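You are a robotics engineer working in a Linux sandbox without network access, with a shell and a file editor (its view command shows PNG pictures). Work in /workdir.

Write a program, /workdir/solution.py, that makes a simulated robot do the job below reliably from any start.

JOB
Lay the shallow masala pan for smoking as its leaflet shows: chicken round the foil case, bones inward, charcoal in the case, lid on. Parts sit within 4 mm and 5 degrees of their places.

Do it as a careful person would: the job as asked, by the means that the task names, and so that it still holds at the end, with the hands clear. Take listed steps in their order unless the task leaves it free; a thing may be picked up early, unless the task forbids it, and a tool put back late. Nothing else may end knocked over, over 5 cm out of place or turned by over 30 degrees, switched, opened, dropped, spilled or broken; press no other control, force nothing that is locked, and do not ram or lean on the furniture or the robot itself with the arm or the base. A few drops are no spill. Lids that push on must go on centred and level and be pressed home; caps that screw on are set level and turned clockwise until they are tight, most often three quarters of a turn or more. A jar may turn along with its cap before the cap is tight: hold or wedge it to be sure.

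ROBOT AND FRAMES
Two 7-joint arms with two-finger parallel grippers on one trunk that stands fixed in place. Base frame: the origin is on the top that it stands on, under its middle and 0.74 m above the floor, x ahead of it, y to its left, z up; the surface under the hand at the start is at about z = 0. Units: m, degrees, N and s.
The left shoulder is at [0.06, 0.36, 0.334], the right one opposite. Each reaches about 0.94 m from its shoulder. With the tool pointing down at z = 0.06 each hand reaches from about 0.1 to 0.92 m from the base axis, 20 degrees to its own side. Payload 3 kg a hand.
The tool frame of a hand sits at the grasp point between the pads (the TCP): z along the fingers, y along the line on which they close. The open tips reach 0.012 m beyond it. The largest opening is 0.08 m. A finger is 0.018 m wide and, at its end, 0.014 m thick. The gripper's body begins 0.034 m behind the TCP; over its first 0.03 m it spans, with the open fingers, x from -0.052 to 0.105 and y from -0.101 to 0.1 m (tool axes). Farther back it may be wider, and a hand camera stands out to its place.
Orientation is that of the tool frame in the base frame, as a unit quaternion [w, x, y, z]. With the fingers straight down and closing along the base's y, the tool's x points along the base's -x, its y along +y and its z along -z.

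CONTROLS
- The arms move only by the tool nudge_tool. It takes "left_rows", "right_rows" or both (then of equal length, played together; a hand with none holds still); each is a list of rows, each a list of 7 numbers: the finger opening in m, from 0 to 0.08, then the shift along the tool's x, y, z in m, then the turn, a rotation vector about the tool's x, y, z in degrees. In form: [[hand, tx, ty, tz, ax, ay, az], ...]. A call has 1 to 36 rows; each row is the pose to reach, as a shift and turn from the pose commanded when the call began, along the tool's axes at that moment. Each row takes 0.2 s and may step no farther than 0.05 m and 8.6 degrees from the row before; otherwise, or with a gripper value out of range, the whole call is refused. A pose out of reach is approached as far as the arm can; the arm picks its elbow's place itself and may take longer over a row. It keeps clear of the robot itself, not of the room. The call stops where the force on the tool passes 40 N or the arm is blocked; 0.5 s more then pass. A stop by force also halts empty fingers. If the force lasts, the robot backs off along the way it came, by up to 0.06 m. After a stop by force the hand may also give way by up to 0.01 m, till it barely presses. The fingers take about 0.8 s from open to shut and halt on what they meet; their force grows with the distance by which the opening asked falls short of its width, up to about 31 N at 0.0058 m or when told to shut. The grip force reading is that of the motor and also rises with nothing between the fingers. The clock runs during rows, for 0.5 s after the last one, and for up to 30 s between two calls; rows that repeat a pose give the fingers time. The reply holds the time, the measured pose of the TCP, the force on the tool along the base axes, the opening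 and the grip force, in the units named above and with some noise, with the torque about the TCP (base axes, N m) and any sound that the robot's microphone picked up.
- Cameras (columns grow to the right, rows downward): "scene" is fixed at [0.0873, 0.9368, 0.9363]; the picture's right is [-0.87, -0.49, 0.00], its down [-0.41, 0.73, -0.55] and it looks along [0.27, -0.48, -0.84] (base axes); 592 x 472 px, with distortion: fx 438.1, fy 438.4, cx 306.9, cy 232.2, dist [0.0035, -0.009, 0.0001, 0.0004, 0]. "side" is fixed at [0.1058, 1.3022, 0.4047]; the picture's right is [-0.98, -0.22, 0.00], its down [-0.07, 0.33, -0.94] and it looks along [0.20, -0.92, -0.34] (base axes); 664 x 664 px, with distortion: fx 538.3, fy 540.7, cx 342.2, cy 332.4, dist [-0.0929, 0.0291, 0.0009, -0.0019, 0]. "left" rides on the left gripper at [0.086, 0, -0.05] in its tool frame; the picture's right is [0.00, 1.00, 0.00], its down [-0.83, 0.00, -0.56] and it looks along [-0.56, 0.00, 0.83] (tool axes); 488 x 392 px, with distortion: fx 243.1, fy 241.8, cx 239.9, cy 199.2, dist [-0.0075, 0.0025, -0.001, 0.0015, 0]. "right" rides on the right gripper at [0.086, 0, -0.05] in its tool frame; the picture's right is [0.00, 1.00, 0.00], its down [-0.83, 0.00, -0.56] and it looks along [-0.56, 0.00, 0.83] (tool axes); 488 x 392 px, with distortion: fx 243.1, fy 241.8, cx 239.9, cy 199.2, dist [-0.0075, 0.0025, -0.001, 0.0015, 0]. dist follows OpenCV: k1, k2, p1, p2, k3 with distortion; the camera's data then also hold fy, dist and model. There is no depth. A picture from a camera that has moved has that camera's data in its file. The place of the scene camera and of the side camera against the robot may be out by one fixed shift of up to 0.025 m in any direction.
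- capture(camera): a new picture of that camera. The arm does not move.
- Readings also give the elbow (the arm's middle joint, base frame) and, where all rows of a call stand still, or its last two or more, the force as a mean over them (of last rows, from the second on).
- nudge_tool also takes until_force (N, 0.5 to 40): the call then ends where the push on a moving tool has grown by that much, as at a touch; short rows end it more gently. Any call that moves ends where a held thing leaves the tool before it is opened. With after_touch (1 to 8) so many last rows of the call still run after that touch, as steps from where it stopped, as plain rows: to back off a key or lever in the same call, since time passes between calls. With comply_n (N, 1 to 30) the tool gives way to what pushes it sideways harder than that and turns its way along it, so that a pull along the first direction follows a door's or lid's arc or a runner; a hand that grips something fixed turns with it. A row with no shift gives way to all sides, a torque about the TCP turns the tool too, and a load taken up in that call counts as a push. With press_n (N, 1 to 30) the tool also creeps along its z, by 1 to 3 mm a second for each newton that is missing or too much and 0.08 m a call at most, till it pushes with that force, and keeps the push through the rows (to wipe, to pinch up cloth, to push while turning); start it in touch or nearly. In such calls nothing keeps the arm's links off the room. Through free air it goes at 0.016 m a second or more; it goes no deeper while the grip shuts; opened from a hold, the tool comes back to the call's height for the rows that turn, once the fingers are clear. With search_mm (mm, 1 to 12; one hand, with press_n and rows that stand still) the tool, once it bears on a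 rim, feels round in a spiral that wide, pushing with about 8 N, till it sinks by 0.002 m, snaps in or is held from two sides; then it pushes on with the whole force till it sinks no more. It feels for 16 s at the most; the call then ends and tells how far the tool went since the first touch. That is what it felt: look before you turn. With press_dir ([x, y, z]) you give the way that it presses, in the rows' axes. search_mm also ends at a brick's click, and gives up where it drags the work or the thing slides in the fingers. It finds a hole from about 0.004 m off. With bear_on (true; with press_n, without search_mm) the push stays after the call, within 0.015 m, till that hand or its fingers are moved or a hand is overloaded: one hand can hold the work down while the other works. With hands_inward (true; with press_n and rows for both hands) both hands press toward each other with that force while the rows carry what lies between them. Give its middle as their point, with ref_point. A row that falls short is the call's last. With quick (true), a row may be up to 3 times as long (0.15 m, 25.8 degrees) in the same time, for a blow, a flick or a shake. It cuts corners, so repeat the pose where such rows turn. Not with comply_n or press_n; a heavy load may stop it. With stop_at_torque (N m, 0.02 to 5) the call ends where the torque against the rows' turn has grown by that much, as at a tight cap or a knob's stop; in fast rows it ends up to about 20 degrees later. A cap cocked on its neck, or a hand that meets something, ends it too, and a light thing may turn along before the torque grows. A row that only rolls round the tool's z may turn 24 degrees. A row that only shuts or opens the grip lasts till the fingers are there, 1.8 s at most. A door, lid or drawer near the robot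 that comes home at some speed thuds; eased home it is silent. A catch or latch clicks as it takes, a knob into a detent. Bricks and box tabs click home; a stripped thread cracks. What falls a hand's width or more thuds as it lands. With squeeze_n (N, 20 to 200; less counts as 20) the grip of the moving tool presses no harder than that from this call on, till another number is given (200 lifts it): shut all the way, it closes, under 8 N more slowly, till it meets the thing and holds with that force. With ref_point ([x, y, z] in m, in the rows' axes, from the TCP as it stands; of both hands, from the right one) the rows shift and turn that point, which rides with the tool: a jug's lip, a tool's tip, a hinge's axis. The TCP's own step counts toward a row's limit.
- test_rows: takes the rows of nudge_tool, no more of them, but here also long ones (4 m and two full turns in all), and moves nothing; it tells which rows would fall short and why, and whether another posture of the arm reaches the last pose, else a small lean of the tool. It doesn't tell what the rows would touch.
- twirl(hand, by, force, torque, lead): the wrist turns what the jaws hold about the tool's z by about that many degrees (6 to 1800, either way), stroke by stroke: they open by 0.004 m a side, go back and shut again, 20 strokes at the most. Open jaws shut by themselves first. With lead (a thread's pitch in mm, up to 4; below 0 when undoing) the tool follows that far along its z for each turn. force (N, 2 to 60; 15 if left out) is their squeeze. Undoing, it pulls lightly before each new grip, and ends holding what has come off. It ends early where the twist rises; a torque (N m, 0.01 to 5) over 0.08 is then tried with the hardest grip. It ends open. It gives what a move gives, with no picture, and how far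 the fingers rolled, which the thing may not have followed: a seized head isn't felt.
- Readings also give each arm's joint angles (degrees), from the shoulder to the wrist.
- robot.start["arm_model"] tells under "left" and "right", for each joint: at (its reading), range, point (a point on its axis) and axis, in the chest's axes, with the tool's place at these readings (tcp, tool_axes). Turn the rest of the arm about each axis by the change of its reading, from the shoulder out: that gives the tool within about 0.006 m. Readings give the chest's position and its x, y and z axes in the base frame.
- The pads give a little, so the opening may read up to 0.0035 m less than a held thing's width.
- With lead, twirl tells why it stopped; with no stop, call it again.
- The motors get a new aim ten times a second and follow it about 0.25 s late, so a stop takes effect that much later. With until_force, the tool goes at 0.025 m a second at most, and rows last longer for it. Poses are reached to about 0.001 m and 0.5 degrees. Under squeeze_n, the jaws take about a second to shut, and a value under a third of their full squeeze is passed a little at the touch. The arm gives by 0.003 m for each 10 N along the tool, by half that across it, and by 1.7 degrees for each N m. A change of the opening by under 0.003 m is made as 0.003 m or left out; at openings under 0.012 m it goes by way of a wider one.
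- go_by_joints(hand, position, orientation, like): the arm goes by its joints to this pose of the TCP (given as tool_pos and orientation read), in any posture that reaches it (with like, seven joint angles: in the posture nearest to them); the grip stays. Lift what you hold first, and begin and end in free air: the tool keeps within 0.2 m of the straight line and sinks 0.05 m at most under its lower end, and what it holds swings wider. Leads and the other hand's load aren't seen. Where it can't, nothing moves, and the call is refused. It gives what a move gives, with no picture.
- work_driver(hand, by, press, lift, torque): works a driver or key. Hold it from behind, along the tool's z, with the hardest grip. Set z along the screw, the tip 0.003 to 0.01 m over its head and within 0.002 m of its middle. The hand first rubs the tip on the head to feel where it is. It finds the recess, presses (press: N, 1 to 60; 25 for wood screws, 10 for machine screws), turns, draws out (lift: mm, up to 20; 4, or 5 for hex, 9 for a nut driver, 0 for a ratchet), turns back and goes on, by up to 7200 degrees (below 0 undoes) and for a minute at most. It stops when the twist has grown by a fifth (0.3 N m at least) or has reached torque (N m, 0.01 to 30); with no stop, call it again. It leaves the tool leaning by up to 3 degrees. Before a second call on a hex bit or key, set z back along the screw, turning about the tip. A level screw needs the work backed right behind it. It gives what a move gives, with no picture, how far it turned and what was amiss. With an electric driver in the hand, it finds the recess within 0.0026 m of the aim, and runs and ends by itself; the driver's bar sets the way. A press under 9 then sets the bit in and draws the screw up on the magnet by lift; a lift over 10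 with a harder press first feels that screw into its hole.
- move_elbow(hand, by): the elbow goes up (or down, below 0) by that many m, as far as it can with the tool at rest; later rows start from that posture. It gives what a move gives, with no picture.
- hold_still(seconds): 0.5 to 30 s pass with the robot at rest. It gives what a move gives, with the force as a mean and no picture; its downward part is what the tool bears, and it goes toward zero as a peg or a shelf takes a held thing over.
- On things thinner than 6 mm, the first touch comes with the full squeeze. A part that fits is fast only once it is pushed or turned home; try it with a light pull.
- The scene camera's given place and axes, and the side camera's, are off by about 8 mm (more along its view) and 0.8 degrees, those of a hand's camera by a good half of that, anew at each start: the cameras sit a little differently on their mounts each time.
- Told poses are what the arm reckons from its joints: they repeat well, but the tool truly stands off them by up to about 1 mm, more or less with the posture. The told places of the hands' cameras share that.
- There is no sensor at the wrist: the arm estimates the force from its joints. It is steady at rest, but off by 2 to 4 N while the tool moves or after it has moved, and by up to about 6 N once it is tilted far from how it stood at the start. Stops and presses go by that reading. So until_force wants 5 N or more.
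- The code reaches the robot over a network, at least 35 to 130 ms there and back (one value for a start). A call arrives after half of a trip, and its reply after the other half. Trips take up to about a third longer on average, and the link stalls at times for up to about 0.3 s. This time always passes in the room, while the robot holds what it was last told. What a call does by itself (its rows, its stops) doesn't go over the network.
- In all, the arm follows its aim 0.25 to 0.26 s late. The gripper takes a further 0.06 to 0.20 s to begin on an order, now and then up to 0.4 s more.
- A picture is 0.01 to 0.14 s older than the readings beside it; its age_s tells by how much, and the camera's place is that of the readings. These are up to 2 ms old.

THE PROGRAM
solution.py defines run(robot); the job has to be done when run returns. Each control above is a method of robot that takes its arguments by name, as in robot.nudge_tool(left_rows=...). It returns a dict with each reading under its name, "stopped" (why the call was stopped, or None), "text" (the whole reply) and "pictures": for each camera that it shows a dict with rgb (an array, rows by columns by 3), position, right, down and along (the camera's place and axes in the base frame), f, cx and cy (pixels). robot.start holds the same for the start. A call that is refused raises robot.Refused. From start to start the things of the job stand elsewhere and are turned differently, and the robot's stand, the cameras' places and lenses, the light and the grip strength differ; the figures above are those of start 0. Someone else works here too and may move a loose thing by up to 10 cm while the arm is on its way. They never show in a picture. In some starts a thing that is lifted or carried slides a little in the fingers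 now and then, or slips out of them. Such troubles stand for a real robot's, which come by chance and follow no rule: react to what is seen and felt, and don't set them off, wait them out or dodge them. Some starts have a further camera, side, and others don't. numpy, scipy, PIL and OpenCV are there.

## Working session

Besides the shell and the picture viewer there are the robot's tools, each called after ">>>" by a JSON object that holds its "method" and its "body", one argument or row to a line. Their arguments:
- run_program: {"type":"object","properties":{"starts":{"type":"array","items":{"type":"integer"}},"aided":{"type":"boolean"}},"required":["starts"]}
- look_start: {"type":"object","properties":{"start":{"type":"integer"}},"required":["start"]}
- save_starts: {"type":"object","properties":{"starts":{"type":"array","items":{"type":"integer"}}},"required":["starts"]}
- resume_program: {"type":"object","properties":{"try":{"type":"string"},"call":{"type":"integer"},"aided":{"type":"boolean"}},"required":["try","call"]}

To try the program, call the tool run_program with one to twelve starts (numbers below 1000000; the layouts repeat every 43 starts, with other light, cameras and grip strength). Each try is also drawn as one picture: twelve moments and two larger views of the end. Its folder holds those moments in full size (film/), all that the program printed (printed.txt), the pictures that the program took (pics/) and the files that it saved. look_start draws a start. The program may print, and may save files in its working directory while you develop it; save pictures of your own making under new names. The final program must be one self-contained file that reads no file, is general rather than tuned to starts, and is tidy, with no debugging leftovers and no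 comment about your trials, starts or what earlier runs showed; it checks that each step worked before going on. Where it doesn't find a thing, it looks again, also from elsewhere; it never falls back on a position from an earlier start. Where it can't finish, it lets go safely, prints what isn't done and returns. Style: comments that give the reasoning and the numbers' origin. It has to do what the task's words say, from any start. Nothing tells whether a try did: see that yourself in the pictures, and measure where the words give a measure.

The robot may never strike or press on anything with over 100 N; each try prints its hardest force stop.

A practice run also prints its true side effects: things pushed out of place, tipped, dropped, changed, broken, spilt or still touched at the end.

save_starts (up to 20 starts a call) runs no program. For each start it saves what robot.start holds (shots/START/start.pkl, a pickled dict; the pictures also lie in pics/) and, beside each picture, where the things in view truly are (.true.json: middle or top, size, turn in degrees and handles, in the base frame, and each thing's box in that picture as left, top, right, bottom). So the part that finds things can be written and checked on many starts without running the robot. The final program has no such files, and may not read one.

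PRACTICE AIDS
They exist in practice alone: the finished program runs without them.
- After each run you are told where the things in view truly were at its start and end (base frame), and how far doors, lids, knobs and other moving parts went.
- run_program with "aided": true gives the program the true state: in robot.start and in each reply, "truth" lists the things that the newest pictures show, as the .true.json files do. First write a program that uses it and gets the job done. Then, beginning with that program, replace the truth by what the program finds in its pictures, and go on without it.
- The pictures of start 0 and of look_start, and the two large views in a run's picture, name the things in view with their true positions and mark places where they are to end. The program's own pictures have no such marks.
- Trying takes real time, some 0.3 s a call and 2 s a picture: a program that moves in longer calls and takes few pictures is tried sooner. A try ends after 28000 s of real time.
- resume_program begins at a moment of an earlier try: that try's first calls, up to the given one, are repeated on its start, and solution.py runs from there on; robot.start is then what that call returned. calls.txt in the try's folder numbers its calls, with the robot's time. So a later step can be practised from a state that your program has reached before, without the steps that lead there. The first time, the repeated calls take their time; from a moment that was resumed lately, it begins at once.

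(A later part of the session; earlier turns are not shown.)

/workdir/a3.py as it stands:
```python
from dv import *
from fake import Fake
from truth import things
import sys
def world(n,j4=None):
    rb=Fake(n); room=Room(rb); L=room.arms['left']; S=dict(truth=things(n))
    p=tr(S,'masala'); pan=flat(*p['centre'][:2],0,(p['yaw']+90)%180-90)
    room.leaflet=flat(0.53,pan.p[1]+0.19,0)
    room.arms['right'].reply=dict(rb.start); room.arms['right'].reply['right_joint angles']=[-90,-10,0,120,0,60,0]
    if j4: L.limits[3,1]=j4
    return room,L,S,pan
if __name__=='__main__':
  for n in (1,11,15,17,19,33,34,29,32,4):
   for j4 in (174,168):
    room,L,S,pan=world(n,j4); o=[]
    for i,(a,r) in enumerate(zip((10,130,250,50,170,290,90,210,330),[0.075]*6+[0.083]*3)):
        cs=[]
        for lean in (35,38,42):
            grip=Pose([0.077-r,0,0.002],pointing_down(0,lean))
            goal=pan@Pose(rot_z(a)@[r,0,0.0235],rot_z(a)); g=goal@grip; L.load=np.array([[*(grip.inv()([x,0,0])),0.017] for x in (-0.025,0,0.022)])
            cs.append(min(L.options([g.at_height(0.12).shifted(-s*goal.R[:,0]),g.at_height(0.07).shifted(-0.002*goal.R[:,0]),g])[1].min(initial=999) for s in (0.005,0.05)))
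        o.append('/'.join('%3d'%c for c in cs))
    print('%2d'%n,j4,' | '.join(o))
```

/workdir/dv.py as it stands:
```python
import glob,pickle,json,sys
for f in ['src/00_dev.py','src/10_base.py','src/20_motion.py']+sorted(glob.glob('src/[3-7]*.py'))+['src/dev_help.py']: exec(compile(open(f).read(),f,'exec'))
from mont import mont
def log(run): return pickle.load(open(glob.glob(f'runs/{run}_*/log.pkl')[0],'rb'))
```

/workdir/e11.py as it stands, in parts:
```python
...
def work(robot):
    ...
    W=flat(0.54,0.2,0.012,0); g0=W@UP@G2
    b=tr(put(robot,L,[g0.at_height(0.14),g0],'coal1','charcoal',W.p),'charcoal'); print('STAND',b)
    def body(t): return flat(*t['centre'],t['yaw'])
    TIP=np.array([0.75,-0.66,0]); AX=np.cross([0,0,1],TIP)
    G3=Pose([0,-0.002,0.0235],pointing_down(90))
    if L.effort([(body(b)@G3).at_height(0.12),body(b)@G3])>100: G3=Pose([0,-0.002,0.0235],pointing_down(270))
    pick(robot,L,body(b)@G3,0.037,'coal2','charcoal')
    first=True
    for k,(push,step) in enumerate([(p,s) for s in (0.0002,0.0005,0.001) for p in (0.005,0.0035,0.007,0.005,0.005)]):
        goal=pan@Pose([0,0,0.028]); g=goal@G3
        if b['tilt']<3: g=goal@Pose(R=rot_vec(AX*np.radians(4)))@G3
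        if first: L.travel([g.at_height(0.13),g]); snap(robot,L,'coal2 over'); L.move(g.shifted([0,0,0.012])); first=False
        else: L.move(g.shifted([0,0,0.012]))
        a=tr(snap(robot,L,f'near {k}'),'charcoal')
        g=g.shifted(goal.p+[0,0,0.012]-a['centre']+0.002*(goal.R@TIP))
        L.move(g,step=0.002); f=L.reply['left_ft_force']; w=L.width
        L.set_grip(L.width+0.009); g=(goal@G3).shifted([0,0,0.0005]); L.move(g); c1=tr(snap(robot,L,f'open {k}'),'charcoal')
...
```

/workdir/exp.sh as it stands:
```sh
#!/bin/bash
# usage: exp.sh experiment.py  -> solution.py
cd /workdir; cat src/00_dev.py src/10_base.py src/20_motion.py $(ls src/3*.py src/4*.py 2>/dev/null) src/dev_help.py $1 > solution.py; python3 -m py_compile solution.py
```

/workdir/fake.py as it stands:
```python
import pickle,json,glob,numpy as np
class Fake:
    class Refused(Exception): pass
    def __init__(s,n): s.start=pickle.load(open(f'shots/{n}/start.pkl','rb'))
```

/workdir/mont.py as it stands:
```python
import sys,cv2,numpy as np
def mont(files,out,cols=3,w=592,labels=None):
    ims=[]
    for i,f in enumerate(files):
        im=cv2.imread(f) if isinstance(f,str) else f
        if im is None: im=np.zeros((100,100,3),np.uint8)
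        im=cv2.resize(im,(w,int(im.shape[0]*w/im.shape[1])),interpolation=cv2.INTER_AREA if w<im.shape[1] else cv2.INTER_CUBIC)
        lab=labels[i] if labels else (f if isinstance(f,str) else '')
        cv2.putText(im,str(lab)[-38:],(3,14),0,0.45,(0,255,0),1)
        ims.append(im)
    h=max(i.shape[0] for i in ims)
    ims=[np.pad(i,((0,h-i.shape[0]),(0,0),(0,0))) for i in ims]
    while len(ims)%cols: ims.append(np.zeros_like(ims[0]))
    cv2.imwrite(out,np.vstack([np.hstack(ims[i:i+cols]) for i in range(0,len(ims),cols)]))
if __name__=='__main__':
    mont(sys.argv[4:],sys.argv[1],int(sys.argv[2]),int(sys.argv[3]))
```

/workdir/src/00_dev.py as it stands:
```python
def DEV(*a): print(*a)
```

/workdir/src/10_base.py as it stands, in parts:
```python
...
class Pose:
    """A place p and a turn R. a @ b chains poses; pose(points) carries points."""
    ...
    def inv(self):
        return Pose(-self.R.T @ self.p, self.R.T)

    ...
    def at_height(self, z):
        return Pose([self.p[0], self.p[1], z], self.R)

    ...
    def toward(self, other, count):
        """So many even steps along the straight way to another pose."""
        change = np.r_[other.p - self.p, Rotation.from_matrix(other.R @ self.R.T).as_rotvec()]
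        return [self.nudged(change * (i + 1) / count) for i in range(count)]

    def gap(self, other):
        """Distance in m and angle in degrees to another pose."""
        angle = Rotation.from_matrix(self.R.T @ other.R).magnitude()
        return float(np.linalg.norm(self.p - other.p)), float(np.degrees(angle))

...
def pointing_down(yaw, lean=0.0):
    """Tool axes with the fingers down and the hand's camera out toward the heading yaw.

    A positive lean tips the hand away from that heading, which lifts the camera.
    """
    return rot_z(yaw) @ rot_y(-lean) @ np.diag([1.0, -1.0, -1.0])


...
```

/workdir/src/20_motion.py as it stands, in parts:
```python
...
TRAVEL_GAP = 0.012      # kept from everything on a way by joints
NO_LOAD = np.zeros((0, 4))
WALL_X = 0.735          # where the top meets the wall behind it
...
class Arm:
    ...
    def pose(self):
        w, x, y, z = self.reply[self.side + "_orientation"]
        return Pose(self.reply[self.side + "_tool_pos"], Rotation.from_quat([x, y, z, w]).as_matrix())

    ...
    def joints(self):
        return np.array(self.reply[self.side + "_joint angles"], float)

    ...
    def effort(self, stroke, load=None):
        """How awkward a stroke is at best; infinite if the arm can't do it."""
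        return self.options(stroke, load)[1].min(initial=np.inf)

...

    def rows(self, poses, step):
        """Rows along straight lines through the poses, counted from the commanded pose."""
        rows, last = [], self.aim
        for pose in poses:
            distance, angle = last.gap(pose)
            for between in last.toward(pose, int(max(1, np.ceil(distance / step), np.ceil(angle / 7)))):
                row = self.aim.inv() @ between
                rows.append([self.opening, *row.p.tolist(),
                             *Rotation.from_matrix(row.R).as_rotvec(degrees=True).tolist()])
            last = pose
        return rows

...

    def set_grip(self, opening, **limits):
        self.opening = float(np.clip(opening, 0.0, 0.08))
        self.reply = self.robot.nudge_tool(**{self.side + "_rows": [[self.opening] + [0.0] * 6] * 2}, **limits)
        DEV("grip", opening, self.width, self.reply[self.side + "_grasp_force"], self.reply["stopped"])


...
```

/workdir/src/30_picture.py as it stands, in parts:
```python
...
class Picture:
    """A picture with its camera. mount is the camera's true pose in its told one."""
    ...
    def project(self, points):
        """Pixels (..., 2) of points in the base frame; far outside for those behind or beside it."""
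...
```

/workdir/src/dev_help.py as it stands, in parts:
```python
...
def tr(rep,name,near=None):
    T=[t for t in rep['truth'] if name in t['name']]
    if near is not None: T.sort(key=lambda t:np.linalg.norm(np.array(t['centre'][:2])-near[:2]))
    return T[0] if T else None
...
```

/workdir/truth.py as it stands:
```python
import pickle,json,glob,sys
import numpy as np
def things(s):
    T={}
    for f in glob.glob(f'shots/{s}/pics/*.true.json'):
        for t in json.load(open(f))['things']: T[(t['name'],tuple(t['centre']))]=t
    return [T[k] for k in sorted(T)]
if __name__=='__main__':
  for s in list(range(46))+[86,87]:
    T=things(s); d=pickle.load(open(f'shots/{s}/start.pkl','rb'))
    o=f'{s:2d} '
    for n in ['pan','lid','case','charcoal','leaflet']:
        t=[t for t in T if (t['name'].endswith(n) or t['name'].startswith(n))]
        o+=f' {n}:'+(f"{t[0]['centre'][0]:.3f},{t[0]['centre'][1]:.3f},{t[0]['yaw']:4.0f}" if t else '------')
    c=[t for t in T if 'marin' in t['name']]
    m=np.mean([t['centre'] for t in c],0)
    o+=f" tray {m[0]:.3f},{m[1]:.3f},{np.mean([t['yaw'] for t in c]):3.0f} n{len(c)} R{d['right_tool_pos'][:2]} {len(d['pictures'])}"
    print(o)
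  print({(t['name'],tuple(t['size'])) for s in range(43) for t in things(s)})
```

>>> {"method": "run_program", "body": {
  "starts": [34],
  "aided": true
}}

```text
start 34: the program crashed; ended at 162 s after 124 calls; force stops 0; side effects: dum coal is still touched; picture: runs/024_start34/film.png
truly, at the start (base frame, m): shallow masala pan middle [0.345, 0.45, 0.038], turned 0.0 degrees; marinated drumstick middle [0.23, 0.804, 0.019], turned -3.0 degrees; marinated drumstick middle [0.232, 0.736, 0.019], turned -3.0 degrees; marinated thigh chunk middle [0.233, 0.668, 0.02], turned -3.0 degrees; marinated drumstick middle [0.328, 0.806, 0.019], turned 1.0 degrees; marinated drumstick middle [0.33, 0.738, 0.019], turned 1.0 degrees; marinated thigh chunk middle [0.331, 0.67, 0.02], turned 1.0 degrees; marinated drumstick middle [0.426, 0.809, 0.019], turned 5.0 degrees; marinated drumstick middle [0.428, 0.741, 0.019], turned 5.0 degrees; marinated thigh chunk middle [0.429, 0.673, 0.02], turned 5.0 degrees; pleated foil case middle [0.607, 0.326, 0.015], turned -145.0 degrees; charcoal chunk middle [0.569, 0.129, 0.012], turned 9.0 degrees; domed pan lid middle [0.242, 0.144, 0.029], turned 0.0 degrees; green tikka cube middle [0.446, -0.055, 0.026], turned -83.0 degrees; green tikka cube middle [0.446, -0.125, 0.026], turned -97.0 degrees; orange tikka cube middle [0.379, -0.055, 0.026], turned -97.0 degrees
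truly, at the end (base frame, m): shallow masala pan middle [0.345, 0.45, 0.038], turned 0.0 degrees; marinated drumstick middle [0.23, 0.804, 0.019], turned -3.0 degrees; marinated drumstick middle [0.232, 0.736, 0.019], turned -3.0 degrees; marinated thigh chunk middle [0.233, 0.668, 0.02], turned -3.0 degrees; marinated drumstick middle [0.328, 0.806, 0.019], turned 1.0 degrees; marinated drumstick middle [0.33, 0.738, 0.019], turned 1.0 degrees; marinated thigh chunk middle [0.331, 0.67, 0.02], turned 1.0 degrees; marinated drumstick middle [0.426, 0.809, 0.019], turned 5.0 degrees; marinated drumstick middle [0.428, 0.741, 0.019], turned 5.0 degrees; marinated thigh chunk middle [0.429, 0.673, 0.02], turned 5.0 degrees; pleated foil case middle [0.344, 0.451, 0.022], turned -176.0 degrees; charcoal chunk middle [0.343, 0.451, 0.028], turned 0.0 degrees; domed pan lid middle [0.242, 0.144, 0.029], turned 0.0 degrees; steel chicken tray middle [0.329, 0.737, 0.006], turned -89.0 degrees; smoking leaflet middle [0.632, 0.673, 0.133], turned -89.0 degrees; three-armed handle middle [0.337, -0.66, 0.016], turned -90.0 degrees
truly, parts that move: light switch rocker turns from -7 (shut) to 7 (open) degrees: 7 at the start, 7 to 7 on the way, 7 at the end
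[-0.2, -0.4, -0.1] 0.0259 None
move [0.3477 0.4456 0.0514] [ 0.8  0.2 -0.3] 0.5 [  33.    9.  -39.  170.   26.    6. -122.] [-0.6, -0.5, 1.3] 0.0259 None
grip 0.0349 0.0348 0.1 None
move [0.345 0.448 0.052] [0.9 0.5 0.2] 0.5 [  15.    8.  -20.  170.   40.    4. -136.] [0.7, -0.6, -0.3] 0.0348 None
move [0.3409 0.4516 0.052 ] [ 0.5  0.7 -0.4] 0.4 [  14.    8.  -20.  170.   41.    4. -137.] [0.8, -0.7, 0.6] 0.0348 None
move [0.345 0.448 0.052] [ 0.3  0.5 -0.6] 0.4 [  14.    8.  -20.  170.   40.    4. -136.] [-0.5, 0.1, 1.0] 0.0348 None
move [0.345 0.448 0.087] [ 0.5  0.6 -0.5] 0.2 [ 29.  -6. -54. 173. -24.  12. -91.] [0.1, -1.1, -0.3] 0.0348 None
TEST 0.0035 0.0002 held [0.345, 0.45, 0.04] 5 1.0 1.3 open [0.348, 0.449, 0.028] 7 pushed [0.346, 0.45, 0.028] 0 rest [0.346, 0.45, 0.028] 0 0.0 case [0.344, 0.451]
move [0.346  0.448  0.0515] [ 0.7  0.6 -0.9] 0.3 [  24.    9.  -27.  168.   48.    5. -142.] [0.6, -1.0, 2.0] 0.0348 None
grip 0 0.0259 17.6 None
move [0.346  0.448  0.0635] [ 0.6  0.3 -0.1] 0.3 [  34.    5.  -42.  171.   30.    6. -128.] [-0.2, -0.8, -0.7] 0.0259 None
move [0.3462 0.4469 0.0634] [ 0.6  0.9 -0.4] 0.2 [  49.    6.  -59.  171.   12.    9. -113.] [0.8, -1.1, 0.6] 0.0259 None
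move [0.3477 0.4456 0.0514] [ 0.6  0.7 -0.2] 0.2 [  33.    9.  -39.  170.   25.    7. -121.] [1.3, -1.4, 1.5] 0.0259 None
grip 0.0349 0.0351 0.1 None
move [0.345 0.448 0.052] [0.5 0.9 0.3] 0.5 [  14.    7.  -20.  170.   41.    4. -136.] [0.7, -2.0, 0.3] 0.0351 None
move [0.3382 0.4539 0.052 ] [ 0.8  0.9 -0.2] 0.4 [  12.    7.  -19.  170.   42.    3. -138.] [0.5, -1.8, 0.8] 0.0351 None
Traceback (most recent call last):
  File "solution.py", line 474, in run
    try: work(robot)
         ~~~~^^^^^^^
  File "solution.py", line 522, in work
    L.move(g,step=step)
    ~~~~~~^^^^^^^^^^^^^
  File "solution.py", line 381, in move
    self.reply = self.robot.nudge_tool(**{self.side + "_rows": self.rows(poses, step)}, **limits)
                 ~~~~~~~~~~~~~~~~~~~~~^^^^^^^^^^^^^^^^^^^^^^^^^^^^^^^^^^^^^^^^^^^^^^^^^^^^^^^^^^^
Refused: the rows must be a list of 1 to 36 entries
```

```bash
cd /workdir; grep -E "TEST|STAND" runs/024_start34/printed.txt | cut -c1-250
```

```text
STAND {'name': 'charcoal chunk', 'centre': [0.544, 0.202, 0.017], 'size': [0.027, 0.024, 0.034], 'yaw': 91.0, 'tilt': 7, 'foot_top_z': [-0.002, 0.036]}
TEST 0.005 0.0002 held [0.345, 0.451, 0.039] 6 2.0 1.6 open [0.348, 0.449, 0.028] 7 pushed [0.345, 0.451, 0.028] 0 rest [0.345, 0.451, 0.028] 0 0.0 case [0.344, 0.45]
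TEST 0.0035 0.0002 held [0.345, 0.45, 0.04] 5 1.0 1.3 open [0.348, 0.449, 0.028] 7 pushed [0.346, 0.45, 0.028] 0 rest [0.346, 0.45, 0.028] 0 0.0 case [0.344, 0.451]
```

```bash
cd /workdir; python3 - <<'E'
s=open('src/20_motion.py').read()
a=s.index('    def rows(self, poses, step):'); b=s.index('    def set_grip(')
s=s[:a]+'''    def steps(self, poses, step):
        """Even steps along straight lines from the commanded pose through the given ones."""
        steps = []
        for a, b in zip([self.aim, *poses], poses):
            distance, angle = a.gap(b)
            steps += a.toward(b, int(max(1, np.ceil(distance / step), np.ceil(angle / 7))))
        return steps

    def rows(self, steps):
        rows = [self.aim.inv() @ step for step in steps]
        return {self.side + "_rows": [[self.opening, *row.p.tolist(),
                                       *Rotation.from_matrix(row.R).as_rotvec(degrees=True).tolist()] for row in rows]}

    def can_follow(self, poses):
        reply = self.robot.test_rows(**self.rows(self.steps(poses, 0.03)[:MOST_ROWS]))
        DEV("test", reply["text"][:300])
        return "every row is in reach" in reply["text"]

    def move(self, *poses, step=0.03, **limits):
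        """Move in straight lines; False if the tool was stopped or fell short."""
        steps = self.steps(poses, step)
        for first in range(0, len(steps), MOST_ROWS):
            part = steps[first:first + MOST_ROWS]
            self.reply = self.robot.nudge_tool(**self.rows(part), **limits)
            distance, angle = self.pose.gap(part[-1])
            DEV("move", part[-1].p.round(4), ((self.pose.p - part[-1].p) * 1000).round(1), round(angle, 1), self.joints.round(), self.reply[self.side + "_ft_force"], self.width, self.reply["stopped"])
            if self.reply["stopped"] or distance > 0.003 or angle > 2:
                self.aim = self.pose
                return False
            self.aim = part[-1]
        return True

'''+s[b:]
s=s.replace("NO_LOAD = ","MOST_ROWS = 36\nNO_LOAD = ",1)
open('src/20_motion.py','w').write(s)
s=open('e11.py').read()
s=s.replace("[(p,s) for s in (0.0002,0.0005,0.001) for p in (0.005,0.0035,0.007,0.005,0.005)]","[(p,s) for s in (0.0005,0.001,0.003) for p in (0.005,0.0035,0.007,0.002,0.001)]")
open('e11.py','w').write(s)
E
./exp.sh e11.py
```

```text
(no output)
```

>>> {"method": "run_program", "body": {
  "starts": [21],
  "aided": true
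}}

```text
start 21: the program ran to its end; ended at 388 s after 307 calls; force stops 0; side effects: dum coal is still touched; picture: runs/025_start21/film.png
truly, at the start (base frame, m): shallow masala pan middle [0.334, 0.453, 0.038], turned -2.0 degrees; marinated drumstick middle [0.219, 0.833, 0.019], turned -3.0 degrees; marinated drumstick middle [0.22, 0.765, 0.019], turned -3.0 degrees; marinated thigh chunk middle [0.221, 0.697, 0.02], turned -3.0 degrees; marinated drumstick middle [0.317, 0.835, 0.019], turned 1.0 degrees; marinated drumstick middle [0.318, 0.767, 0.019], turned 1.0 degrees; marinated thigh chunk middle [0.319, 0.699, 0.02], turned 1.0 degrees; marinated drumstick middle [0.415, 0.837, 0.019], turned 5.0 degrees; marinated drumstick middle [0.416, 0.769, 0.019], turned 5.0 degrees; marinated thigh chunk middle [0.417, 0.701, 0.02], turned 5.0 degrees; pleated foil case middle [0.496, 0.201, 0.015], turned -93.0 degrees; charcoal chunk middle [0.429, 0.127, 0.012], turned -85.0 degrees; domed pan lid middle [0.224, 0.167, 0.029], turned -94.0 degrees; smoking leaflet middle [0.625, 0.637, 0.133], turned -88.0 degrees; green tikka cube middle [0.446, -0.055, 0.026], turned -83.0 degrees; steel chicken tray middle [0.317, 0.765, 0.006], turned -89.0 degrees
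truly, at the end (base frame, m): shallow masala pan middle [0.334, 0.453, 0.038], turned -2.0 degrees; marinated drumstick middle [0.219, 0.833, 0.019], turned -3.0 degrees; marinated drumstick middle [0.22, 0.765, 0.019], turned -3.0 degrees; marinated thigh chunk middle [0.221, 0.697, 0.02], turned -3.0 degrees; marinated drumstick middle [0.317, 0.835, 0.019], turned 1.0 degrees; marinated drumstick middle [0.318, 0.767, 0.019], turned 1.0 degrees; marinated thigh chunk middle [0.319, 0.699, 0.02], turned 1.0 degrees; marinated drumstick middle [0.415, 0.837, 0.019], turned 5.0 degrees; marinated drumstick middle [0.416, 0.769, 0.019], turned 5.0 degrees; marinated thigh chunk middle [0.417, 0.701, 0.02], turned 5.0 degrees; pleated foil case middle [0.331, 0.455, 0.023], turned -92.0 degrees; charcoal chunk middle [0.335, 0.45, 0.04], turned 0.0 degrees; domed pan lid middle [0.224, 0.167, 0.029], turned -94.0 degrees; steel chicken tray middle [0.317, 0.765, 0.006], turned -89.0 degrees; smoking leaflet middle [0.625, 0.637, 0.133], turned -88.0 degrees; three-armed handle middle [0.337, -0.66, 0.016], turned -90.0 degrees
truly, parts that move: light switch rocker turns from -7 (shut) to 7 (open) degrees: 7 at the start, 7 to 7 on the way, 7 at the end
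0.7] 0.3 [  10.   20.  -38.  148. -142.  -20.   25.] [-2.5, 0.7, -0.6] 0.026 None
move [0.3351 0.4499 0.0634] [-0.6 -0.3  0.6] 0.5 [  20.   24.  -44.  145. -145.  -23.   33.] [-1.6, 1.0, -0.2] 0.026 None
move [0.3366 0.4485 0.0514] [ 0.2 -0.4  0.4] 0.4 [  17.   25.  -41.  145. -143.  -21.   31.] [-1.6, 1.7, -0.1] 0.026 None
grip 0.034999999999999996 0.035 0.1 None
move [0.3339 0.451  0.052 ] [ 0.3 -0.9  0.9] 0.5 [   6.   21.  -34.  148. -139.  -18.   22.] [-1.7, 0.8, -0.6] 0.035 None
move [0.331  0.4537 0.052 ] [-0.1 -0.9  0.2] 0.5 [   5.   21.  -34.  148. -139.  -18.   22.] [-0.9, 1.4, -0.5] 0.035 None
move [0.3339 0.451  0.052 ] [ 0.3 -0.3  0.2] 0.5 [   6.   22.  -34.  147. -139.  -18.   22.] [-1.9, 1.2, 0.1] 0.035 None
move [0.3339 0.451  0.087 ] [-0.6 -0.7  0.5] 0.4 [  18.   17.  -45.  147. -148.  -23.   32.] [-1.5, 1.7, -0.5] 0.035 None
TEST 0.002 0.003 held [0.334, 0.453, 0.04] 4 -2.0 -0.1 open [0.336, 0.451, 0.028] 7 pushed [0.335, 0.453, 0.028] 0 rest [0.335, 0.453, 0.028] 0 -2.0 case [0.333, 0.456]
move [0.3349 0.451  0.0515] [-0.4 -0.7  0.3] 0.5 [   7.   22.  -35.  148. -138.  -18.   21.] [-0.7, 0.6, -0.8] 0.035 None
grip 0 0.026 15.9 None
move [0.3349 0.451  0.0635] [-0.2 -1.   0.4] 0.5 [  11.   20.  -39.  147. -141.  -20.   25.] [-2.8, 0.0, -0.3] 0.026 None
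move [0.3351 0.4499 0.0634] [ 0.3 -0.2  0.6] 0.4 [  20.   24.  -45.  145. -145.  -23.   33.] [-2.1, 1.3, -0.1] 0.026 None
move [0.3366 0.4485 0.0514] [ 0.2 -0.3  0.7] 0.4 [  17.   25.  -41.  145. -142.  -21.   30.] [-3.5, 1.8, -1.2] 0.026 None
grip 0.034999999999999996 0.035 0.2 None
move [0.3339 0.451  0.052 ] [-0.3 -0.3  0.6] 0.5 [   8.   22.  -36.  147. -139.  -19.   22.] [-2.4, 1.5, 0.1] 0.035 None
move [0.3318 0.4531 0.052 ] [-0.1 -0.2  0.3] 0.3 [   7.   22.  -35.  148. -139.  -18.   22.] [-1.9, 0.3, -0.2] 0.035 None
move [0.3339 0.451  0.052 ] [-0.7 -1.1  0.2] 0.3 [   7.   22.  -35.  148. -139.  -19.   22.] [-1.7, 0.4, -0.9] 0.035 None
move [0.3339 0.451  0.087 ] [ 0.1 -0.6  1. ] 0.3 [  16.   17.  -42.  146. -151.  -23.   36.] [-2.6, 0.4, -0.1] 0.035 None
TEST 0.001 0.003 held [0.334, 0.453, 0.04] 4 -2.0 -1.2 open [0.336, 0.451, 0.028] 7 pushed [0.335, 0.452, 0.028] 3 rest [0.336, 0.451, 0.028] 7 -1.0 case [0.333, 0.456]
move [0.336  0.449  0.0515] [-0.6 -0.7  0.5] 0.5 [   5.   21.  -32.  147. -141.  -18.   26.] [-0.7, -0.6, 0.0] 0.035 None
grip 0 0.0262 16.1 None
move [0.336  0.449  0.0635] [-0.1 -0.6  0.7] 0.5 [  10.   20.  -36.  147. -144.  -20.   30.] [-1.5, 1.8, -0.8] 0.0261 None
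```

```bash
cd /workdir; grep -E "TEST|STAND" runs/025_start21/printed.txt | cut -c1-250
```

```text
STAND {'name': 'charcoal chunk', 'centre': [0.543, 0.202, 0.017], 'size': [0.027, 0.024, 0.034], 'yaw': 91.0, 'tilt': 7, 'foot_top_z': [-0.002, 0.036]}
TEST 0.005 0.0005 held [0.334, 0.454, 0.04] 5 -2.0 -1.3 open [0.336, 0.451, 0.028] 7 pushed [0.333, 0.454, 0.028] 0 rest [0.333, 0.453, 0.028] 0 -2.0 case [0.334, 0.453]
TEST 0.0035 0.0005 held [0.334, 0.453, 0.04] 4 -2.0 1.5 open [0.336, 0.452, 0.028] 7 pushed [0.334, 0.454, 0.028] 0 rest [0.334, 0.454, 0.028] 0 -2.0 case [0.333, 0.453]
TEST 0.007 0.0005 held [0.334, 0.452, 0.04] 4 -2.0 1.3 open [0.336, 0.452, 0.028] 7 pushed [0.332, 0.454, 0.028] 0 rest [0.332, 0.454, 0.028] 0 -2.0 case [0.333, 0.454]
TEST 0.002 0.0005 held [0.334, 0.453, 0.04] 4 -2.0 -0.2 open [0.336, 0.451, 0.028] 7 pushed [0.335, 0.453, 0.028] 0 rest [0.335, 0.453, 0.028] 0 -2.0 case [0.333, 0.454]
TEST 0.001 0.0005 held [0.334, 0.452, 0.04] 4 -2.0 -0.3 open [0.337, 0.451, 0.028] 7 pushed [0.336, 0.453, 0.028] 0 rest [0.336, 0.453, 0.028] 0 -2.0 case [0.333, 0.454]
TEST 0.005 0.001 held [0.335, 0.453, 0.041] 5 -2.0 1.7 open [0.334, 0.451, 0.028] 7 pushed [0.333, 0.453, 0.028] 0 rest [0.333, 0.453, 0.028] 0 -2.0 case [0.333, 0.455]
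TEST 0.0035 0.001 held [0.334, 0.453, 0.04] 4 -2.0 -1.0 open [0.336, 0.451, 0.028] 7 pushed [0.334, 0.453, 0.028] 1 rest [0.334, 0.453, 0.028] 0 -2.0 case [0.332, 0.455]
TEST 0.007 0.001 held [0.334, 0.453, 0.041] 4 -1.0 2.0 open [0.336, 0.451, 0.028] 7 pushed [0.332, 0.454, 0.028] 0 rest [0.332, 0.454, 0.028] 0 -2.0 case [0.333, 0.455]
TEST 0.002 0.001 held [0.334, 0.454, 0.04] 5 -2.0 -1.0 open [0.336, 0.451, 0.028] 7 pushed [0.335, 0.452, 0.028] 0 rest [0.335, 0.452, 0.028] 0 -2.0 case [0.333, 0.455]
TEST 0.001 0.001 held [0.334, 0.453, 0.04] 6 -2.0 -0.2 open [0.336, 0.452, 0.028] 7 pushed [0.335, 0.453, 0.028] 0 rest [0.335, 0.453, 0.028] 0 -2.0 case [0.333, 0.455]
TEST 0.005 0.003 held [0.334, 0.453, 0.04] 4 -2.0 -1.2 open [0.337, 0.452, 0.028] 7 pushed [0.333, 0.454, 0.028] 0 rest [0.333, 0.454, 0.028] 0 -2.0 case [0.333, 0.456]
TEST 0.0035 0.003 held [0.334, 0.453, 0.04] 3 -2.0 0.1 open [0.336, 0.452, 0.028] 7 pushed [0.334, 0.453, 0.028] 0 rest [0.334, 0.453, 0.028] 0 -2.0 case [0.333, 0.456]
TEST 0.007 0.003 held [0.334, 0.454, 0.04] 4 -2.0 0.2 open [0.336, 0.451, 0.028] 7 pushed [0.332, 0.454, 0.028] 0 rest [0.332, 0.454, 0.028] 0 -2.0 case [0.333, 0.456]
TEST 0.002 0.003 held [0.334, 0.453, 0.04] 4 -2.0 -0.1 open [0.336, 0.451, 0.028] 7 pushed [0.335, 0.453, 0.028] 0 rest [0.335, 0.453, 0.028] 0 -2.0 case [0.333, 0.456]
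TEST 0.001 0.003 held [0.334, 0.453, 0.04] 4 -2.0 -1.2 open [0.336, 0.451, 0.028] 7 pushed [0.335, 0.452, 0.028] 3 rest [0.336, 0.451, 0.028] 7 -1.0 case [0.333, 0.456]
```

```bash
cd /workdir; cat > a9.py <<'E'
from a3 import *
import time
for n in (11,15,14,4,33,29,19,3):
    room,L,S,pan=world(n); c=np.array(tr(S,'lid')['centre']); res=[]; t0=time.time()
    az=lambda p:np.degrees(np.arctan2(p[1]-0.36,p[0]-0.06))
    for lean in (0,25,-20):
      for side in (180,135,225,0,90,270):
        for turn in (0,0.5,1):
            y0=az(c)+side; y1=y0+turn*(az(pan.p)-az(c))
            a=Pose([c[0],c[1],0.05],pointing_down(y0,lean)); b=Pose([*pan.p[:2],0.12],pointing_down(y1,lean))
            if L.effort([a.at_height(0.15)])>500 or L.effort([b.at_height(0.15)])>500: continue
            res.append((round(L.effort([a.at_height(0.13),a,a.at_height(0.15),b.at_height(0.15),b]),0),lean,side,turn))
    print(n,c[:2],pan.p[:2],[(float(r[0]),*r[1:]) for r in sorted(res)[:7]],round(time.time()-t0))
E
python3 a9.py
```

```text
11 [0.249 0.154] [0.3   0.464] [(150.0, 25, 225, 0), (157.0, 25, 180, 0.5), (163.0, 25, 180, 1), (180.0, 25, 225, 0.5), (187.0, 25, 180, 0), (201.0, 25, 135, 1), (204.0, -20, 0, 0.5)] 7
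15 [0.205 0.142] [0.296 0.446] [(194.0, 25, 225, 0), (207.0, 25, 180, 0.5), (215.0, 25, 180, 1), (227.0, 25, 225, 0.5), (242.0, 25, 180, 0), (252.0, 25, 135, 1), (257.0, -20, 0, 0.5)] 6
14 [0.381 0.136] [0.33 0.46] [(42.0, 25, 225, 0), (43.0, 25, 180, 1), (43.0, 25, 225, 0.5), (45.0, 25, 180, 0.5), (53.0, 25, 225, 1), (57.0, 25, 180, 0), (61.0, -20, 0, 0.5)] 11
4 [0.249 0.228] [0.336 0.529] [(143.0, 25, 180, 0.5), (146.0, 25, 180, 0), (147.0, 25, 180, 1), (176.0, 25, 225, 0), (187.0, 25, 225, 0.5), (194.0, -20, 0, 0.5), (196.0, -20, 0, 0)] 5
33 [0.312 0.239] [0.321 0.535] [(59.0, 25, 180, 0.5), (65.0, 25, 180, 0), (65.0, 25, 180, 1), (82.0, 25, 225, 0), (97.0, 25, 225, 0.5), (102.0, -20, 0, 0.5), (106.0, -20, 0, 1)] 7
29 [ 0.352 -0.246] [0.333 0.059] [(41.0, -20, 90, 0), (42.0, 25, 270, 0), (43.0, -20, 90, 0.5), (44.0, 25, 225, 0), (45.0, -20, 90, 1), (46.0, 25, 225, 0.5), (46.0, 25, 270, 0.5)] 8
19 [0.363 0.158] [0.302 0.463] [(60.0, 25, 225, 0), (72.0, 25, 180, 1), (73.0, 25, 180, 0.5), (76.0, 25, 225, 0.5), (103.0, 25, 135, 1), (112.0, -20, 225, 1), (113.0, 25, 225, 1)] 10
3 [0.215 0.14 ] [0.337 0.447] [(137.0, 25, 180, 0.5), (140.0, 25, 225, 0), (142.0, 25, 180, 1), (158.0, 25, 180, 0), (164.0, 25, 225, 0.5), (184.0, -20, 0, 0.5), (184.0, 25, 135, 1)] 8
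```

```bash
cd /workdir; cat hull2.py | head -70; python3 - <<'E'
import pickle
D=pickle.load(open('/workdir/models2.pkl','rb'))
for k in D: print(k,D[k].keys(),len(D[k]['V']),[v[0] for v in D[k]['views']], D[k]['views'][0][2].shape)
E
```

```text
from hull import *
def alpha_all(P):
    im=cv2.GaussianBlur(P.rgb,(0,0),0.6); core=(im[...,0]-im[...,2])/(im[...,0]+im[...,2]+12)>0.16
    return im[...,0]-im[...,2],cv2.connectedComponents(core.astype(np.uint8))[1]
def alpha(g,m):
    m=ndimage.binary_fill_holes(m).astype(np.uint8)
    ins=cv2.erode(m,np.ones((5,5))).astype(np.float32); out=1-cv2.dilate(m,np.ones((5,5))).astype(np.float32)
    bl=lambda a: cv2.GaussianBlur(a,(0,0),2.0)+1e-9
    gi=bl(g*ins)/bl(ins); go=bl(g*out)/bl(out)
    return np.where(ins>0,1,np.where(out>0,0,(g-go)/(gi-go+1e-6))).clip(0,1).astype(np.float32)
names=['coal','drum','thigh']; HS=np.array([[.017,.0135,.012],[.039,.0175,.015],[.0245,.02,.016]]); NV=70
inst=[];views=[];keep=[]   # inst: (kind,pose); views: (mount,pic index,inst,P,N)
npic=0
for run,name,pose in (('014','coal',flat(0.518,0.16,0.012)),('016','drum',flat(0.48,0.215,0.0153,2)),('016','thigh',flat(0.481,0.214,0.016,0))):
    inst.append((names.index(name),pose))
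    for tag,r in log(run):
        if tag.startswith(name):
            P=Picture(r['pictures']['left']); a=soft(P,name); views.append((0,npic,len(inst)-1,P,tangents(P,contour(a)))); keep.append((name,tag,P,a,npic,len(inst)-1)); npic+=1
ids={}
for tag,r in log('011'):
    if tag.split()[-1] in('hover','low','round') and tag[0].isdigit() and tag[0]!='6':
        P=Picture(r['pictures']['left']); g,lab=alpha_all(P); used=0
        for t in r['truth']:
            if 'marin' not in t['name'] or t['centre'][1]<0.62: continue
            k=1 if 'drum' in t['name'] else 2; pose=tpose(t).at_height(0.0193 if k==1 else 0.02)
            box=P.project(pose(HS[k]*np.array([[a,b,0.3] for a in(-1,1) for b in(-1,1)])))
            if box.min()<8 or box[:,0].max()>480 or box[:,1].max()>258: continue
            u,v=P.project(pose.p).astype(int); m=lab==lab[v,u]
            if not lab[v,u] or m.sum()>1.6*cv2.contourArea(cv2.convexHull(box.astype(np.float32))): continue
            key=(k,*t['centre'],t['yaw'])
            if key not in ids: ids[key]=len(inst); inst.append((k,pose))
            views.append((1,npic,ids[key],P,tangents(P,contour(alpha(g,m))))); used=1
        npic+=used
print(len(views),len(inst),npic)
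i=np.arange(NV)+0.5; z=1-2*i/NV; a=i*2.39996; d=np.c_[np.sqrt(1-z*z)*np.cos(a),np.sqrt(1-z*z)*np.sin(a),z]
o1=12; o2=o1+3*npic; o=o2+3*len(inst)
x=np.r_[np.zeros(o),(d[None]*HS[:,None]*1.05).ravel()]
for it in range(70):
    VV=x[o:].reshape(3,NV,3); H=np.zeros((len(x),)*2); b=np.zeros(len(x)); R=[]
    for m,j,ii,P,N in views:
        M=Pose(x[6*m:6*m+3],rot_vec(x[6*m+3:6*m+6])); C=(P.told@M).shifted(x[o1+3*j:o1+3*j+3]); k,pose=inst[ii]; e=x[o2+3*ii:o2+3*ii+3]
        pose=pose.nudged(np.r_[e[:2],0,0,0,e[2]]); W=pose(VV[k]); n=N@C.R.T
        dd=(W-C.p)@n.T; tau=max(0.00003,0.001*0.85**it); w=np.exp((dd-dd.max(0))/tau); w/=w.sum(0); pt=w.T@W
        A=np.c_[-n@P.told.R,np.cross(n,pt-C.p)@P.told.R,-n,n[:,:2],np.cross(pt-pose.p,n)[:,2],(w.T[:,:,None]*(n@pose.R)[:,None,:]).reshape(len(n),-1)]
        ix=np.r_[6*m:6*m+6,o1+3*j:o1+3*j+3,o2+3*ii:o2+3*ii+3,o+k*NV*3:o+(k+1)*NV*3]; r=(w*dd).sum(0); R.append(r)
        wt=(1/(1+(r/0.0004)**2) if it>10 else np.ones(len(r)))/0.0005**2
        H[np.ix_(ix,ix)]+=(A.T*wt)@A; b[ix]+=(A.T*wt)@r
    pr=np.r_[([1/0.006]*3+[1/0.01]*3)*2,[1/0.0003]*(3*npic),[1/0.0003,1/0.0003,1/0.005]*len(inst),np.zeros(len(x)-o)]
    x-=np.linalg.solve(H+np.diag(pr**2+np.r_[np.full(o,0 if it>8 else 1e12),np.full(len(x)-o,1/0.0003**2)]),b+pr**2*x)
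    x[o+2::3]=np.maximum(x[o+2::3],np.repeat([-0.012,-0.0153,-0.016],NV))
for m in (0,1): print('mount',(x[6*m:6*m+3]*1000).round(2),np.degrees(x[6*m+3:6*m+6]).round(2))
R=np.concatenate(R); print('rms',R.std()*1e3,np.median(abs(R))*1e3,'pic sd',x[o1:o2].reshape(-1,3).std(0)*1e3); E=x[o2:o].reshape(-1,3)*[1e3,1e3,57.3]; print(E[:3].round(2),E.std(0))
out={}
for k,name in enumerate(names):
    V=VV[k]; print(name,((V.max(0)+V.min(0))/2*1000).round(2),((V.max(0)-V.min(0))*1000).round(2)); e=x[o2+3*k:o2+3*k+3]; pose=inst[k][1].nudged(np.r_[e[:2],0,0,0,e[2]]); M=Pose(x[:3],rot_vec(x[3:6])); vs=[]
    for n,tag,P,a,j,ii in keep:
        if n==name:
            C=pose.inv()@(P.told@M).shifted(x[o1+3*j:o1+3*j+3])
            vs.append((tag,dict(position=C.p,right=C.R[:,0],down=C.R[:,1],along=C.R[:,2],f=P.K[0,0],fy=P.K[1,1],cx=P.K[0,2],cy=P.K[1,2],dist=P.dist,rgb=P.rgb.astype(np.uint8)),a.astype(np.float16)))
    out[name]=dict(V=V,views=vs)
pickle.dump(out,open('models.pkl','wb'))
coal dict_keys(['V', 'views']) 40 ['coal 180 85', 'coal 180 55', 'coal 180 25', 'coal 225 55', 'coal 225 25', 'coal 270 85', 'coal 270 55', 'coal 270 25', 'coal 315 55', 'coal 315 25', 'coal 0 85', 'coal 0 55', 'coal 0 25', 'coal 45 55', 'coal 45 25', 'coal 90 85', 'coal 90 55', 'coal 90 25', 'coal 135 55', 'coal 135 25'] (392, 488)
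drum dict_keys(['V', 'views']) 70 ['drum 180 85', 'drum 180 55', 'drum 180 25', 'drum 225 55', 'drum 225 25', 'drum 270 85', 'drum 270 55', 'drum 270 25', 'drum 315 55', 'drum 315 25', 'drum 0 85', 'drum 0 55', 'drum 0 25', 'drum 45 55', 'drum 45 25', 'drum 90 85', 'drum 90 55', 'drum 90 25', 'drum 135 55', 'drum 135 25'] (392, 488)
thigh dict_keys(['V', 'views']) 70 ['thigh 180 85', 'thigh 180 55', 'thigh 180 25', 'thigh 225 55', 'thigh 225 25', 'thigh 270 85', 'thigh 270 55', 'thigh 270 25', 'thigh 315 55', 'thigh 315 25', 'thigh 0 85', 'thigh 0 55', 'thigh 0 25', 'thigh 45 55', 'thigh 45 25', 'thigh 90 85', 'thigh 90 55', 'thigh 90 25', 'thigh 135 55', 'thigh 135 25'] (392, 488)
```

```bash
cd /workdir; cat > shapefit.py <<'E'
from dv import *
D=pickle.load(open('models2.pkl','rb'))
def cont(a):
    big=cv2.resize(a.astype(np.float32),None,fx=4,fy=4,interpolation=cv2.INTER_CUBIC)>0.5
    c=max(cv2.findContours(big.astype(np.uint8),cv2.RETR_EXTERNAL,cv2.CHAIN_APPROX_NONE)[0],key=len)[:,0]
    return (c[::6]+0.5)/4-0.5
def sd(P,parts,pts):
    out=[]
    for part in parts:
        px=P.project(part); h=px[cv2.convexHull(px.astype(np.float32),returnPoints=False)[:,0]]
        e=np.roll(h,-1,0)-h; l=np.linalg.norm(e,axis=1)+1e-9; d=pts[:,None]-h
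        side=((d[...,0]*e[:,1]-d[...,1]*e[:,0])/l).max(1)
        t=((d*e).sum(-1)/l**2).clip(0,1); dist=np.linalg.norm(d-t[...,None]*e,axis=-1).min(1)
        out.append(np.where(side>0,dist,side))
    return np.min(out,0)
def slabs(T):
    a=np.linspace(0,2*np.pi,20,endpoint=False)
    R=[np.c_[np.full(20,x),cy+ry*np.cos(a),cz+rz*np.sin(a)]/1000 for x,cy,cz,ry,rz in T]
    return [np.vstack(p) for p in zip(R,R[1:])]
def views(k): return [(Picture(d),cont(a)) for t,d,a in D[k]['views']]
def res(V,parts): return np.concatenate([(sd(P,parts,c)+0.125)*np.linalg.norm(P.pose.p)/0.243 for P,c in V])
def draw(V,parts,out):
    ims=[]
    for P,c in V[::2]:
        u,v=P.project(np.zeros(3)); k=2.0; M=np.array([[k,0,200-u*k],[0,k,150-v*k]]); im=cv2.warpAffine(P.rgb,M,(400,300),flags=cv2.INTER_CUBIC).clip(0,255).astype(np.uint8)[...,::-1].copy()
        m=np.zeros((300,400),np.uint8)
        for p in parts: cv2.fillConvexPoly(m,cv2.convexHull((P.project(p)@M[:,:2].T+M[:,2]).round().astype(np.int32)),1)
        cv2.drawContours(im,cv2.findContours(m,0,1)[0],-1,(255,0,255),1); ims.append(im)
    return ims
if __name__=='__main__':
    V=views('drum')
    xs=np.array([-38.5,-37,-33,-28,-24,-19,-10,0,10,18,26,32,36,38.])
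    r0=np.array([2,5,7.5,6,6,9,11,13.5,15.5,16,14.5,11,7,3.])
    T0=np.c_[xs,0*xs,0*xs-1,r0,r0*0.92]
    def f(x):
        T=T0.copy(); T[:,1:]=x[:-2].reshape(-1,4); T[[0,-1],0]=x[-2:]
        return np.r_[res(V,slabs(T)),0.5*np.diff(T[:,1:3],axis=0).ravel(),0.3*(T[:,3]-T[:,4])],T
    s=least_squares(lambda x:f(x)[0],np.r_[T0[:,1:].ravel(),xs[[0,-1]]],diff_step=None,x_scale=1,max_nfev=12,loss='soft_l1',f_scale=1.0)
    T=f(s.x)[1]; r=res(V,slabs(T)); print(T.round(1).tolist(),r.std(),r.mean()); ims=draw(V,slabs(T),'')
    V=views('thigh'); NV=30
    i=np.arange(NV)+0.5; z=1-2*i/NV; a=i*2.39996; d=np.c_[np.sqrt(1-z*z)*np.cos(a),np.sqrt(1-z*z)*np.sin(a),z]
    H=D['thigh']['V']; sel=[int(np.argmax(H[:,0]))]
    while len(sel)<NV: sel.append(int(np.argmax(np.linalg.norm(H[:,None]-H[sel],axis=-1).min(1))))
    X0=H[sel]*1000*0.97
    s=least_squares(lambda x:np.r_[res(V,[x.reshape(-1,3)/1000]),0.3*(x-X0.ravel())],X0.ravel(),max_nfev=20,loss='soft_l1')
    X=s.x.reshape(-1,3); r=res(V,[X/1000]); print(X.round(1).tolist(),r.std(),r.mean(),X.min(0),X.max(0)); ims+=draw(V,[X/1000],'')
    pickle.dump(dict(drum=T,thigh=X),open('shapes.pkl','wb')); mont(ims,'v/a.png',5,340,['']*20)
E
time python3 shapefit.py
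```

```text
[[-38.6, 0.1, -8.2, 1.2, 4.6], [-37.0, -0.6, -21.2, 7.6, 14.0], [-33.0, 3.6, -32.3, 1.4, 53.0], [-28.0, 1.0, -27.0, 8.1, 9.7], [-24.0, -2.2, -13.1, 5.5, 0.1], [-19.0, -1.0, -4.3, 5.0, -6.7], [-10.0, -1.7, -4.3, 10.6, -7.5], [0.0, -0.4, -2.9, 14.1, 12.7], [10.0, -1.0, -0.7, 15.3, 15.9], [18.0, -0.7, -0.2, 17.7, 15.4], [26.0, -0.9, -1.9, 15.3, 13.4], [32.0, -1.2, -1.3, 11.6, 10.1], [36.0, -1.9, -0.1, 7.3, 4.2], [38.7, -1.2, -1.6, 1.7, 1.1]] 1.1795524026646904 -0.11025277593480773
[[24.4, -2.1, -9.7], [-22.1, 9.3, 10.3], [-16.8, -18.7, 6.2], [-8.9, 15.0, -15.2], [1.3, 5.3, 16.6], [-21.6, -4.5, -14.4], [11.4, -17.5, 3.2], [19.8, 14.4, 5.5], [2.0, -7.9, -15.5], [-19.3, -15.1, 11.2], [-12.0, 19.0, 1.4], [-21.3, 16.2, -10.0], [19.1, 16.1, -13.3], [15.6, 0.8, 8.7], [-2.9, -8.6, 10.9], [16.3, -12.4, -16.4], [-23.2, -10.0, 2.3], [-15.4, -14.0, -15.1], [-23.8, 9.8, -9.3], [-9.1, 5.5, -15.3], [-17.4, -10.0, 13.6], [3.4, -17.9, -12.0], [2.6, 16.7, -5.3], [-5.2, 14.5, 11.9], [-20.3, -0.4, 3.0], [12.7, 1.3, -15.0], [19.1, -9.6, 9.7], [12.9, -13.9, -3.7], [21.8, 6.4, 0.6], [-7.4, 17.0, -9.7]] 0.6554936135864203 -0.022908596799345583 [-23.8358334  -18.68370074 -16.39522905] [24.43640667 19.00049593 16.62762444]
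real	0m51.367s
user	0m53.840s
sys	0m0.215s
```

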